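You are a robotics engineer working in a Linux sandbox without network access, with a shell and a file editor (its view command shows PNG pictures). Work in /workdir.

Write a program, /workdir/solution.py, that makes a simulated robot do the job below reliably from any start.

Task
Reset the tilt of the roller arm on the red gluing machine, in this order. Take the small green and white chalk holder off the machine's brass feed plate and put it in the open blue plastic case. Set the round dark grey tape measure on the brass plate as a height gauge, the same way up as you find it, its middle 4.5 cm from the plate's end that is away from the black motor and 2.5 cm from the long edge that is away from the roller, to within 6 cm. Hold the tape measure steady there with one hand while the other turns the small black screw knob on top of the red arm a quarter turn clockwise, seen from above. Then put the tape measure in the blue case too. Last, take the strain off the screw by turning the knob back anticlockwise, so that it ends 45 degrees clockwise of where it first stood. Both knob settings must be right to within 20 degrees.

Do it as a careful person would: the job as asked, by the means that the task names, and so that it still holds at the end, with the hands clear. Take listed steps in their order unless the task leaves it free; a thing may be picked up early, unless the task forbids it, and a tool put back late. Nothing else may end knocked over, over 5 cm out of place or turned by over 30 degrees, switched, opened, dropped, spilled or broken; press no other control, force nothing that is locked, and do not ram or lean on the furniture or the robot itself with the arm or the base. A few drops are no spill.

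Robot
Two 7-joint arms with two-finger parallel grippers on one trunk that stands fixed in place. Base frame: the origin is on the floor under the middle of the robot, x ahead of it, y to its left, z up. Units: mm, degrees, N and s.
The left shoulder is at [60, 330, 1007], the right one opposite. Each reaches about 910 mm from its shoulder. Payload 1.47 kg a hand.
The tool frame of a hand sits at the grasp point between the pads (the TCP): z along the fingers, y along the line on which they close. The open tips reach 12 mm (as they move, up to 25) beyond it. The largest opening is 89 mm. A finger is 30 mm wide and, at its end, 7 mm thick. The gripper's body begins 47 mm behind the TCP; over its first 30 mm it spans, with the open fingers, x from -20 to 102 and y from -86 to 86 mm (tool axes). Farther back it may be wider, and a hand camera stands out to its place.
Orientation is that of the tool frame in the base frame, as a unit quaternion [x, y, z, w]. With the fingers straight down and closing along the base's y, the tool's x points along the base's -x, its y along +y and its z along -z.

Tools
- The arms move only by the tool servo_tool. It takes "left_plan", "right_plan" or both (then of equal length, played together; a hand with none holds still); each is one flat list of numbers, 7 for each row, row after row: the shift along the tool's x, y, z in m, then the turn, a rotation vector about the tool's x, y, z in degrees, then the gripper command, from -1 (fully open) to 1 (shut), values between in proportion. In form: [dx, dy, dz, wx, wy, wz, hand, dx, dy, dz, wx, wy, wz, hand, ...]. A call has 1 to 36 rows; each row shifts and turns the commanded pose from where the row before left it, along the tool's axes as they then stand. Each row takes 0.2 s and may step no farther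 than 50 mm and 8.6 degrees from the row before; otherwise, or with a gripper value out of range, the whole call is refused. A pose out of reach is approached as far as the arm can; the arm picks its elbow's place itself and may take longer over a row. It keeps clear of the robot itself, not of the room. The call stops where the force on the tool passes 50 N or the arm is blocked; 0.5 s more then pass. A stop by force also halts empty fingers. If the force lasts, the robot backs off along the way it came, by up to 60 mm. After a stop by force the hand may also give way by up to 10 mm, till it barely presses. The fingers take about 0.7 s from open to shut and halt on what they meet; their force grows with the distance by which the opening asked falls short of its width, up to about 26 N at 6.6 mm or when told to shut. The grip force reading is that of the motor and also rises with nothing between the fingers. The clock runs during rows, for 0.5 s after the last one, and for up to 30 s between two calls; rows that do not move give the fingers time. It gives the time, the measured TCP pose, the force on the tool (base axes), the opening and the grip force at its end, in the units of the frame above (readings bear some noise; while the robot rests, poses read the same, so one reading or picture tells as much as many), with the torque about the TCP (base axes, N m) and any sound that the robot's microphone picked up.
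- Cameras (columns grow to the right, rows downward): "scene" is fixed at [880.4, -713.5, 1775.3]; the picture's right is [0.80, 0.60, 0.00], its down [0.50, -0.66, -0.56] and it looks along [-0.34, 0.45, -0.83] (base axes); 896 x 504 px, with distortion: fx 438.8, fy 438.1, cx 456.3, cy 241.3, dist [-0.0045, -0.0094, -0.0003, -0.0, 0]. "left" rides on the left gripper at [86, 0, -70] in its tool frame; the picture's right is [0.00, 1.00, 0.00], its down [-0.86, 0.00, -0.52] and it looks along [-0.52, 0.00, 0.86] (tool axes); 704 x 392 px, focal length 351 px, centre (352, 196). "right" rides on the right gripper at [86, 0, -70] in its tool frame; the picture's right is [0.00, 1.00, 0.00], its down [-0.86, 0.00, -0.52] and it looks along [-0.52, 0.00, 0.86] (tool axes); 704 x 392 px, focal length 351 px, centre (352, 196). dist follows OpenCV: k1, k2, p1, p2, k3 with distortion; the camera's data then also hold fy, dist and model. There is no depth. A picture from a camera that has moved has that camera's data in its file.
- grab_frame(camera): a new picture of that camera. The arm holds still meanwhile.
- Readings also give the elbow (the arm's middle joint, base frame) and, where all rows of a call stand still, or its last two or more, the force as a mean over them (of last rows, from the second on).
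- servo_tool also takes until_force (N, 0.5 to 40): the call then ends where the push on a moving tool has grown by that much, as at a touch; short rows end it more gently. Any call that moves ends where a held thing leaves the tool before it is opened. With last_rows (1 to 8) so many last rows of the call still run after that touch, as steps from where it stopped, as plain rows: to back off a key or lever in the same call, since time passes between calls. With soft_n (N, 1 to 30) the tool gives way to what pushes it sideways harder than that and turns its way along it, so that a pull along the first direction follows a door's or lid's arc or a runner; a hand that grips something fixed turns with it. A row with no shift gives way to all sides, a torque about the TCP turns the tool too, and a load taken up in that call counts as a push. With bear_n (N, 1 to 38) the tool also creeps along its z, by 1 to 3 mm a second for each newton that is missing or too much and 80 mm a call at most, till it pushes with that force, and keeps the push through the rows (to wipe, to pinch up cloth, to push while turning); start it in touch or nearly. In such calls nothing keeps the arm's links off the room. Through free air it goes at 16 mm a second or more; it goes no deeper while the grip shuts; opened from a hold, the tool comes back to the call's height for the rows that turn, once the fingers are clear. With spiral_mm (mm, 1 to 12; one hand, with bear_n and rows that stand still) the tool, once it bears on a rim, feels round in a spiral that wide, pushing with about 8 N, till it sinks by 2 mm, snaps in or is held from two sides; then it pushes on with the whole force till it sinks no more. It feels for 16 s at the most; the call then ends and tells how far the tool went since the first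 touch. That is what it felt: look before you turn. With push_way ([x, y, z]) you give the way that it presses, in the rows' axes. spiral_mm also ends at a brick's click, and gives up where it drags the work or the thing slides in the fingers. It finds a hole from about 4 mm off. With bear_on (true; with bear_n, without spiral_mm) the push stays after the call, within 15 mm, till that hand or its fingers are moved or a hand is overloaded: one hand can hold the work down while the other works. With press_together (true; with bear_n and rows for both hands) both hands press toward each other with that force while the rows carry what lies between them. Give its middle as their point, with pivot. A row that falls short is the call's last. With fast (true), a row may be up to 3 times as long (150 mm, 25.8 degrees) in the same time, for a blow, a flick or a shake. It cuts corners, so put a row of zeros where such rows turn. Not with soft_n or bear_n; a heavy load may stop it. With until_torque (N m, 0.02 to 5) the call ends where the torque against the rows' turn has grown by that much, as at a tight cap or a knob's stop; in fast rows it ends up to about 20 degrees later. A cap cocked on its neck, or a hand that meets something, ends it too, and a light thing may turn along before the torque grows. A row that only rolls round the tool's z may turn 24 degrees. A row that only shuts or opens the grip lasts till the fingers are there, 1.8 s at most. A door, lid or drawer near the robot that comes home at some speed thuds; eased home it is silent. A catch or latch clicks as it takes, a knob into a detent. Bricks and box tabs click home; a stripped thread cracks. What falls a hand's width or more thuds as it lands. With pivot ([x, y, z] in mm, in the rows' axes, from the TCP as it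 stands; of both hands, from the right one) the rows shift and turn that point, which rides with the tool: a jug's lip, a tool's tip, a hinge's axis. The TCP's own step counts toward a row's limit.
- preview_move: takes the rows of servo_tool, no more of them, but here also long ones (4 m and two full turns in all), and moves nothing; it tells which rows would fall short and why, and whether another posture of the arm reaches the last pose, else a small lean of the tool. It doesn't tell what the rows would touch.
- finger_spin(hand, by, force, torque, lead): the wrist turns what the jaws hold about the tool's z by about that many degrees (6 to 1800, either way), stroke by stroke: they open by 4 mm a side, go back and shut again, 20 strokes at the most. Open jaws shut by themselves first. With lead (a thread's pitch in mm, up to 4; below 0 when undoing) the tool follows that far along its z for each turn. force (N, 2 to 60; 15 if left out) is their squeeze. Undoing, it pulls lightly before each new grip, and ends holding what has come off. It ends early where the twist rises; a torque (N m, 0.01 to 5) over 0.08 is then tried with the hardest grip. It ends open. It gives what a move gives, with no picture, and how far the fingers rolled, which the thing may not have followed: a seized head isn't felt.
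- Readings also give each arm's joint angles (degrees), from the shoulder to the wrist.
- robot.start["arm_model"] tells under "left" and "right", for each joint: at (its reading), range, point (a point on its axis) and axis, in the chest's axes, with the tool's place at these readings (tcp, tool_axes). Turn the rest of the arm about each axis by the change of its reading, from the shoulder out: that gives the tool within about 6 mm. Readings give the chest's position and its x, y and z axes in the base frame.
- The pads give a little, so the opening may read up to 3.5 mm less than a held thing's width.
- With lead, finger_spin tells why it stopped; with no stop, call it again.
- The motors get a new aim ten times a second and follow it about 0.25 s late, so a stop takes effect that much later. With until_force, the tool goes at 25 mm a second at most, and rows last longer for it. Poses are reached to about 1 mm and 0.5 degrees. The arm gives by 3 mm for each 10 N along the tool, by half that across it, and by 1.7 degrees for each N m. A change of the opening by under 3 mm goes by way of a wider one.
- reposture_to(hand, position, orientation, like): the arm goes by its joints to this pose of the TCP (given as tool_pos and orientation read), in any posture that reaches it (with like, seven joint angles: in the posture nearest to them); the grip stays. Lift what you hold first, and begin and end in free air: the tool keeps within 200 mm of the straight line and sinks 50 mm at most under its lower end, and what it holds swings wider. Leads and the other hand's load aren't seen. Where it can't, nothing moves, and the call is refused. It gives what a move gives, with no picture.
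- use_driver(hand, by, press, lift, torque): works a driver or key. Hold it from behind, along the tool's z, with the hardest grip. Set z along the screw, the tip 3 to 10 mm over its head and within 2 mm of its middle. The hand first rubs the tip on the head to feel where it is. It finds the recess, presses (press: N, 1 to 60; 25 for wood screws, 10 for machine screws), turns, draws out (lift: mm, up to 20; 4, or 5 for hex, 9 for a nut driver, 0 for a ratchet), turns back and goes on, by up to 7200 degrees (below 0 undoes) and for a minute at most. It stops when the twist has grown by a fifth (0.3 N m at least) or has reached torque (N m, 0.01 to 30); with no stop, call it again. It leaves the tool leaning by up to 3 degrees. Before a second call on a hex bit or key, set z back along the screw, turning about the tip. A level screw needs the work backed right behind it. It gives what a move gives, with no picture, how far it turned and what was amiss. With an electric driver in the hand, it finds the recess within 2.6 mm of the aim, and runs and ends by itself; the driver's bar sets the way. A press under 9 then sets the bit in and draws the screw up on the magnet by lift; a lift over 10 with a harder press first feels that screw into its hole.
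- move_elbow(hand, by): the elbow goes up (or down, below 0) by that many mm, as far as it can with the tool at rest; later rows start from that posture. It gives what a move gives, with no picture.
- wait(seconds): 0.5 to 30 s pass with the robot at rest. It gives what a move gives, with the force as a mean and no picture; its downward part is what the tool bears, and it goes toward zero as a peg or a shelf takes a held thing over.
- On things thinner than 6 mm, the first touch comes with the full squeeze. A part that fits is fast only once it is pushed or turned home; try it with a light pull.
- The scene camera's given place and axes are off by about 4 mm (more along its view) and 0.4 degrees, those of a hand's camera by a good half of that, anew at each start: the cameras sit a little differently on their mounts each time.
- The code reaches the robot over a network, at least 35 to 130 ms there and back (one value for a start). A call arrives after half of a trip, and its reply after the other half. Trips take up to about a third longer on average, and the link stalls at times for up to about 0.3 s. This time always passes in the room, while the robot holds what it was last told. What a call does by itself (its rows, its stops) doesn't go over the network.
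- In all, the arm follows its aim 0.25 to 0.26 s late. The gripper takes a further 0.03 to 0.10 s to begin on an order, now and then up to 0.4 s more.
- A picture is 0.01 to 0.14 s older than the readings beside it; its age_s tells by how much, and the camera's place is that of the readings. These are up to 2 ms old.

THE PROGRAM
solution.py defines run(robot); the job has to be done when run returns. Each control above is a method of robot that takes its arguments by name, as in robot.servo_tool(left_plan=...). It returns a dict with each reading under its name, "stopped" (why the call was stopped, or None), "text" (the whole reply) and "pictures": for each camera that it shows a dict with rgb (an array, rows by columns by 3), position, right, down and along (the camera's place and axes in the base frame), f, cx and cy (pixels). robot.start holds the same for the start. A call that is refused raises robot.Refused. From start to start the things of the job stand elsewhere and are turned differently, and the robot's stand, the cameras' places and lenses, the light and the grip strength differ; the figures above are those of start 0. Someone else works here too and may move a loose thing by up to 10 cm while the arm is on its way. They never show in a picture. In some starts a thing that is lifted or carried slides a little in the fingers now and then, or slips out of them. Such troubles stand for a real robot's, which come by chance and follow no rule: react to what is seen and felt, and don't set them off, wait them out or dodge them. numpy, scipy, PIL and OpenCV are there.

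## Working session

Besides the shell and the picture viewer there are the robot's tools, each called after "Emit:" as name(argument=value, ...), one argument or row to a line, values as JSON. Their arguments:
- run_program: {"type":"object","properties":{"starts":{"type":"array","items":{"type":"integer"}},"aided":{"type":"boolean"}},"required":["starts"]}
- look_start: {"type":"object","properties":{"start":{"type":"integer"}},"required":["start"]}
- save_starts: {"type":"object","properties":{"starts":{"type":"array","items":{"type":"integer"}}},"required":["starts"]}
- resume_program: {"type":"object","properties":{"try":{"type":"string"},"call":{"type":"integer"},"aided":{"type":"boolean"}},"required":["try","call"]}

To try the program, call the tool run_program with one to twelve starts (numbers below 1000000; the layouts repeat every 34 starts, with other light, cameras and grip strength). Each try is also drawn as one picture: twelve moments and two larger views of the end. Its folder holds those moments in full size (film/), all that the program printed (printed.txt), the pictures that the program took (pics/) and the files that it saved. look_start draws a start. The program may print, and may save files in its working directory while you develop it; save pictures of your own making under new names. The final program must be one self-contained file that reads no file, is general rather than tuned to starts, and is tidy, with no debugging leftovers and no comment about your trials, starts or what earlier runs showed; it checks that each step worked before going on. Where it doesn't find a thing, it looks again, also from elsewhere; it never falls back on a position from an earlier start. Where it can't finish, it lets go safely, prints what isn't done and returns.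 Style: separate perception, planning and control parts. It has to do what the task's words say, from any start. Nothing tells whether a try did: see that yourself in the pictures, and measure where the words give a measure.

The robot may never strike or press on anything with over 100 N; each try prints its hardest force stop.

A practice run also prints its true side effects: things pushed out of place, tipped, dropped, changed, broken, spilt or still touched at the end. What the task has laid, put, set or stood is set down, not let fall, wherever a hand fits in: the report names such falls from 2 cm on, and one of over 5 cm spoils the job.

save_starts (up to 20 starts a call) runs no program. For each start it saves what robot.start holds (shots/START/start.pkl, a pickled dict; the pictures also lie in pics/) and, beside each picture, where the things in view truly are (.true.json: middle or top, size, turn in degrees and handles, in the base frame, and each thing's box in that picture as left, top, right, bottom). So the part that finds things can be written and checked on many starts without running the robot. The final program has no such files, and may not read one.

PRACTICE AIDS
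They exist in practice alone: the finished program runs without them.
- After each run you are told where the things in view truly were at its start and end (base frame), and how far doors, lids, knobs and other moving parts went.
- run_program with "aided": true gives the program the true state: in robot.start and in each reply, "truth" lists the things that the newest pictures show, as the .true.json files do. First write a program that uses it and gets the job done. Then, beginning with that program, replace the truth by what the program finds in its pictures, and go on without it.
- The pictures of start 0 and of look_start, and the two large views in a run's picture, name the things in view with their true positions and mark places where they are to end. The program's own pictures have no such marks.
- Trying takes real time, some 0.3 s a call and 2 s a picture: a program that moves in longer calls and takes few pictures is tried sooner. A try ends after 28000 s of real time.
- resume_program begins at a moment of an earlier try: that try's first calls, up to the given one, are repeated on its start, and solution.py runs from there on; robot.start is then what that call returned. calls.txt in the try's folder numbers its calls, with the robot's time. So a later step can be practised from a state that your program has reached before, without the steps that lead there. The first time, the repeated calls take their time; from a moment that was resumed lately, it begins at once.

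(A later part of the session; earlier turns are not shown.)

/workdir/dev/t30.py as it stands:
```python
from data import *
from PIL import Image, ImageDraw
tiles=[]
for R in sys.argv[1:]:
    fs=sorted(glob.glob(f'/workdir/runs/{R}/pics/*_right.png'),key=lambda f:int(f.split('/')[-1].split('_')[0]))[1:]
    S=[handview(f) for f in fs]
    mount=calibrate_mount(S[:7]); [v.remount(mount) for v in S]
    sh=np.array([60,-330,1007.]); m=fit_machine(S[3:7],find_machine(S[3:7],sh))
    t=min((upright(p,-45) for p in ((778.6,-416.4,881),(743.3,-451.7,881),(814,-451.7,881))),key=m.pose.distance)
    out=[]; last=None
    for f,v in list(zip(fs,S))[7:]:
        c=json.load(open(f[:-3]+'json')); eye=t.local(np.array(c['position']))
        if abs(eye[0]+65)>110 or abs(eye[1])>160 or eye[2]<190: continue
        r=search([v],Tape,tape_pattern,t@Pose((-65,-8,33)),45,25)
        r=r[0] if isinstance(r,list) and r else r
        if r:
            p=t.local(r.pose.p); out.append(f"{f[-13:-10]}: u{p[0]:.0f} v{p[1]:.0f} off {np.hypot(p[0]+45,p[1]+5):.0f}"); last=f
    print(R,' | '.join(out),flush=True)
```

View /tmp/hold.png

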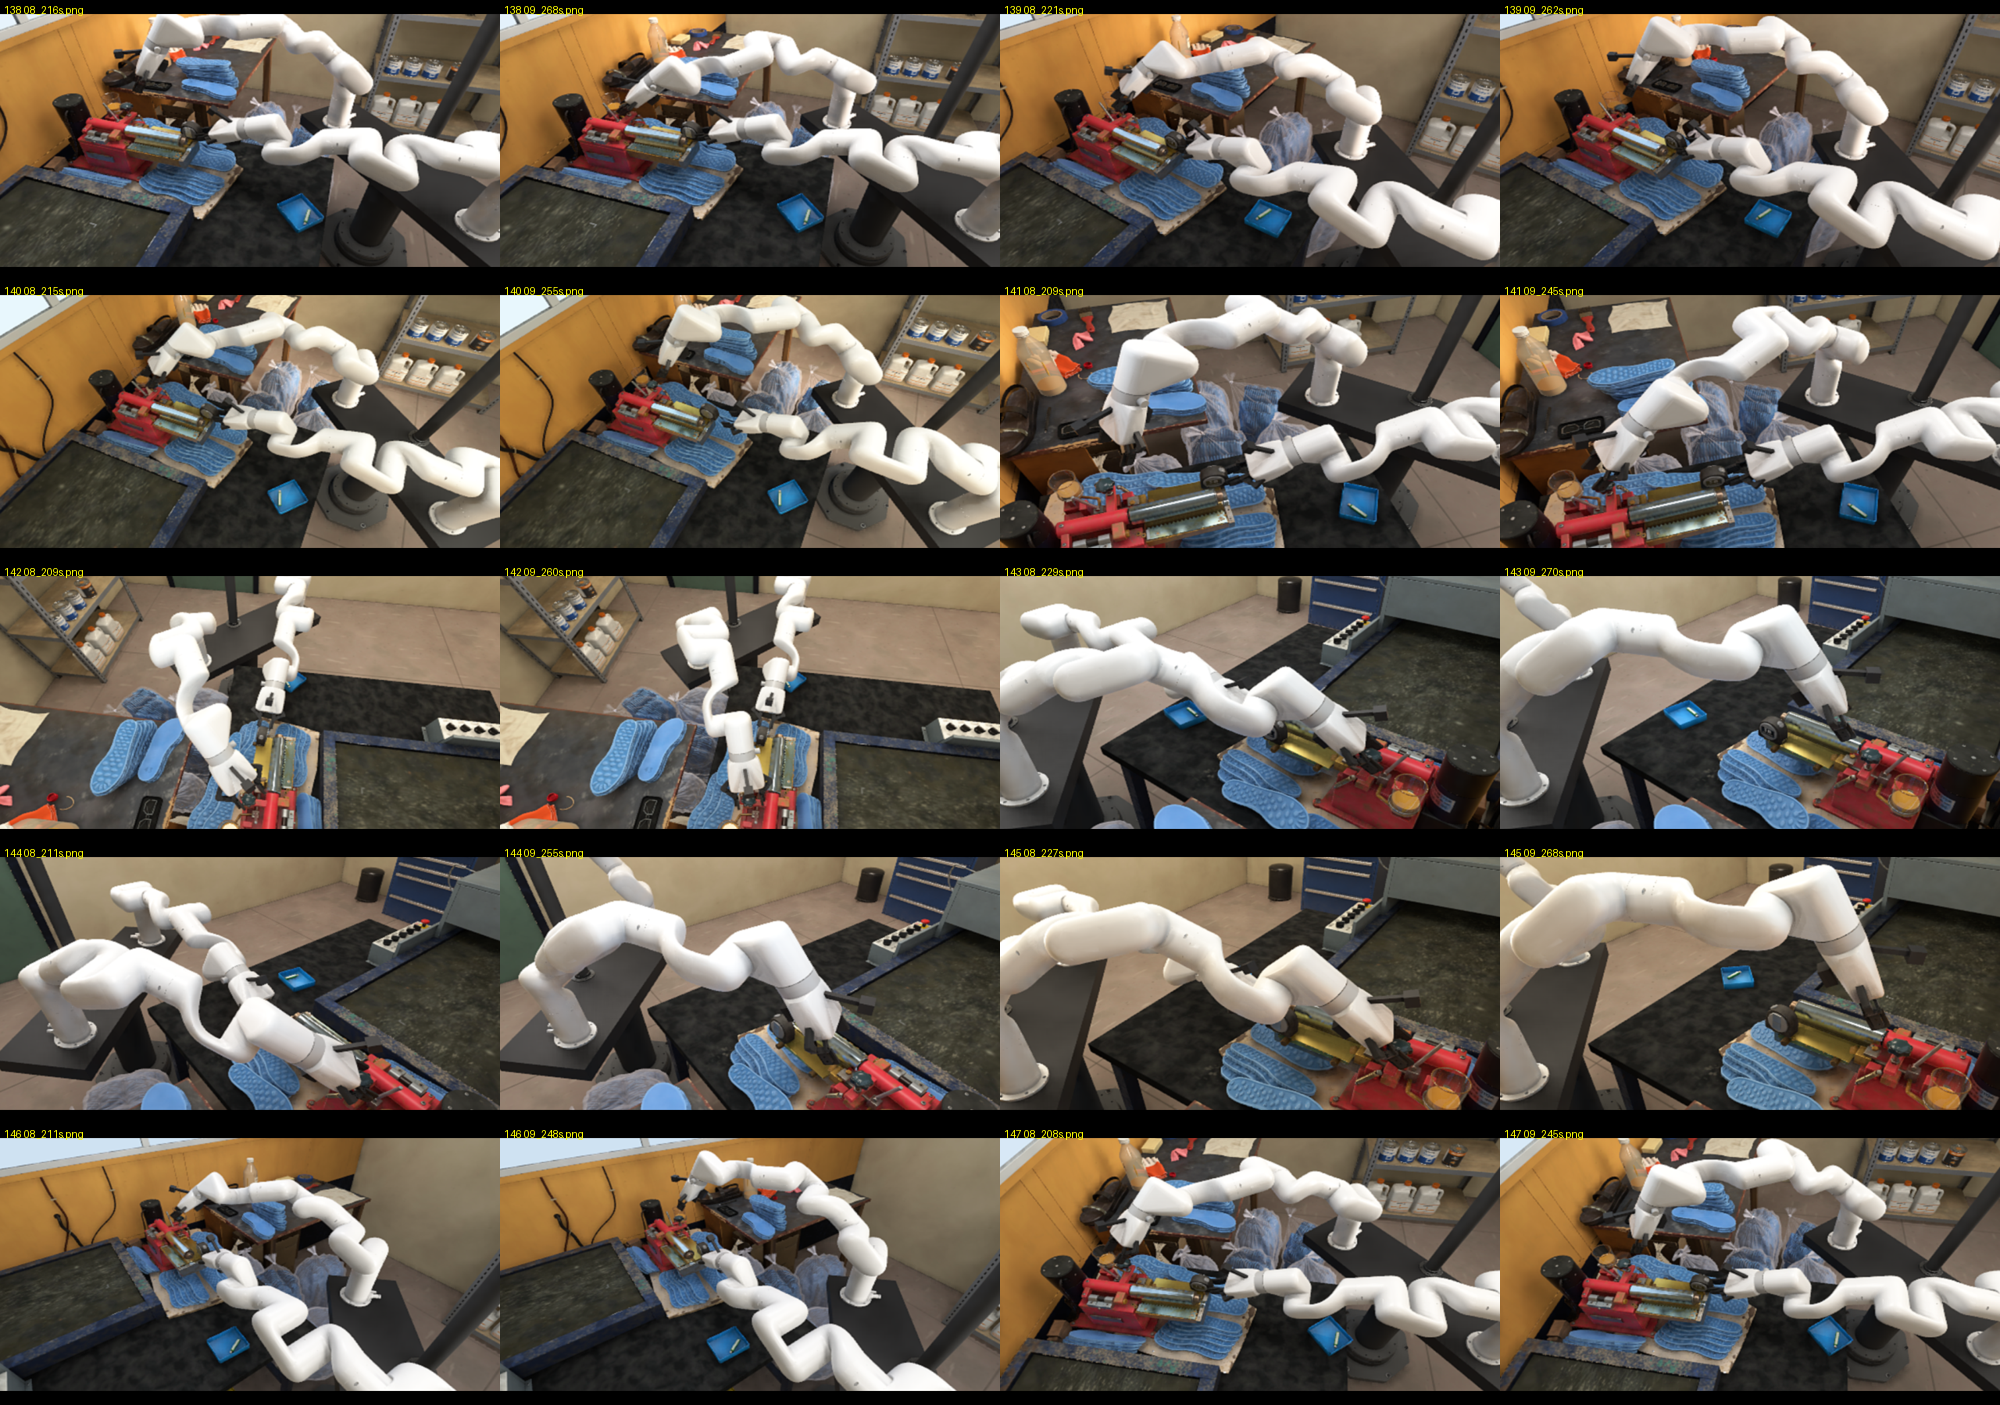

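```bash
cd /workdir/dev && sed -i 's/Tape,tape_pattern,t@Pose((-65,-8,33))/Tape,shaded_tape_pattern,t@Pose((-65,-8,0))/' t30.py && python t30.py $(for i in $(seq 138 147); do echo 037_start$i; done)
cd /workdir && md5sum solution.py runs/037_start147/solution.py runs/035_start112/solution.py && python -m py_compile solution.py && grep -n "^import\|^from" solution.py; grep -n -i "truth\|pickle\|[^._a-z]open(\|imwrite\|\.save(\|trial\|debug\|start [0-9]\|layout" solution.py; grep -n "print(" solution.py
```

```text
037_start138 118: u-43 v-12 off 7 | 120: u-44 v-12 off 7 | 140: u-81 v-11 off 37 | 210: u-81 v-9 off 36 | 214: u-81 v-10 off 36
037_start139 094: u-43 v-14 off 9 | 098: u-43 v-14 off 9 | 121: u-80 v-13 off 36 | 193: u-79 v-14 off 35 | 196: u-80 v-14 off 36
037_start140 093: u-43 v-14 off 9 | 096: u-43 v-14 off 9 | 101: u-45 v-14 off 9 | 121: u-82 v-13 off 37 | 189: u-81 v-13 off 37 | 192: u-81 v-13 off 37
037_start141 094: u-44 v-12 off 7 | 097: u-45 v-12 off 7 | 120: u-84 v-11 off 40 | 188: u-84 v-10 off 39 | 192: u-85 v-11 off 40
037_start142 106: u-46 v-10 off 6 | 109: u-46 v-10 off 5 | 130: u-83 v-10 off 39 | 202: u-83 v-10 off 39 | 206: u-83 v-11 off 38
037_start143 104: u-45 v-9 off 4 | 106: u-45 v-9 off 4 | 125: u-81 v-10 off 37 | 194: u-81 v-10 off 36 | 198: u-81 v-11 off 36
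037_start144 086: u-45 v-12 off 7 | 088: u-45 v-12 off 7 | 109: u-80 v-11 off 36 | 181: u-80 v-11 off 35 | 185: u-80 v-11 off 36
037_start145 091: u-42 v-13 off 9 | 094: u-42 v-13 off 9 | 114: u-83 v-13 off 39 | 187: u-82 v-13 off 38 | 192: u-83 v-13 off 39
037_start146 091: u-44 v-14 off 9 | 095: u-44 v-14 off 9 | 118: u-79 v-14 off 35 | 189: u-79 v-14 off 35 | 192: u-79 v-14 off 36
037_start147 091: u-46 v-11 off 6 | 094: u-46 v-11 off 6 | 113: u-81 v-11 off 37 | 184: u-81 v-10 off 36 | 188: u-81 v-11 off 36
4c62881552b8ac556657335b0e239739  solution.py
4c62881552b8ac556657335b0e239739  runs/037_start147/solution.py
4c62881552b8ac556657335b0e239739  runs/035_start112/solution.py
7:import itertools
8:from collections import namedtuple
10:import cv2
11:import numpy as np
12:from scipy.optimize import least_squares, minimize
13:from scipy.spatial.transform import Rotation
1472:    def open(self, width):
1992:                print(f"Trouble: {trouble}")
2021:        print("Not done: " + "; ".join(undone) if undone else "The job is done.")
```

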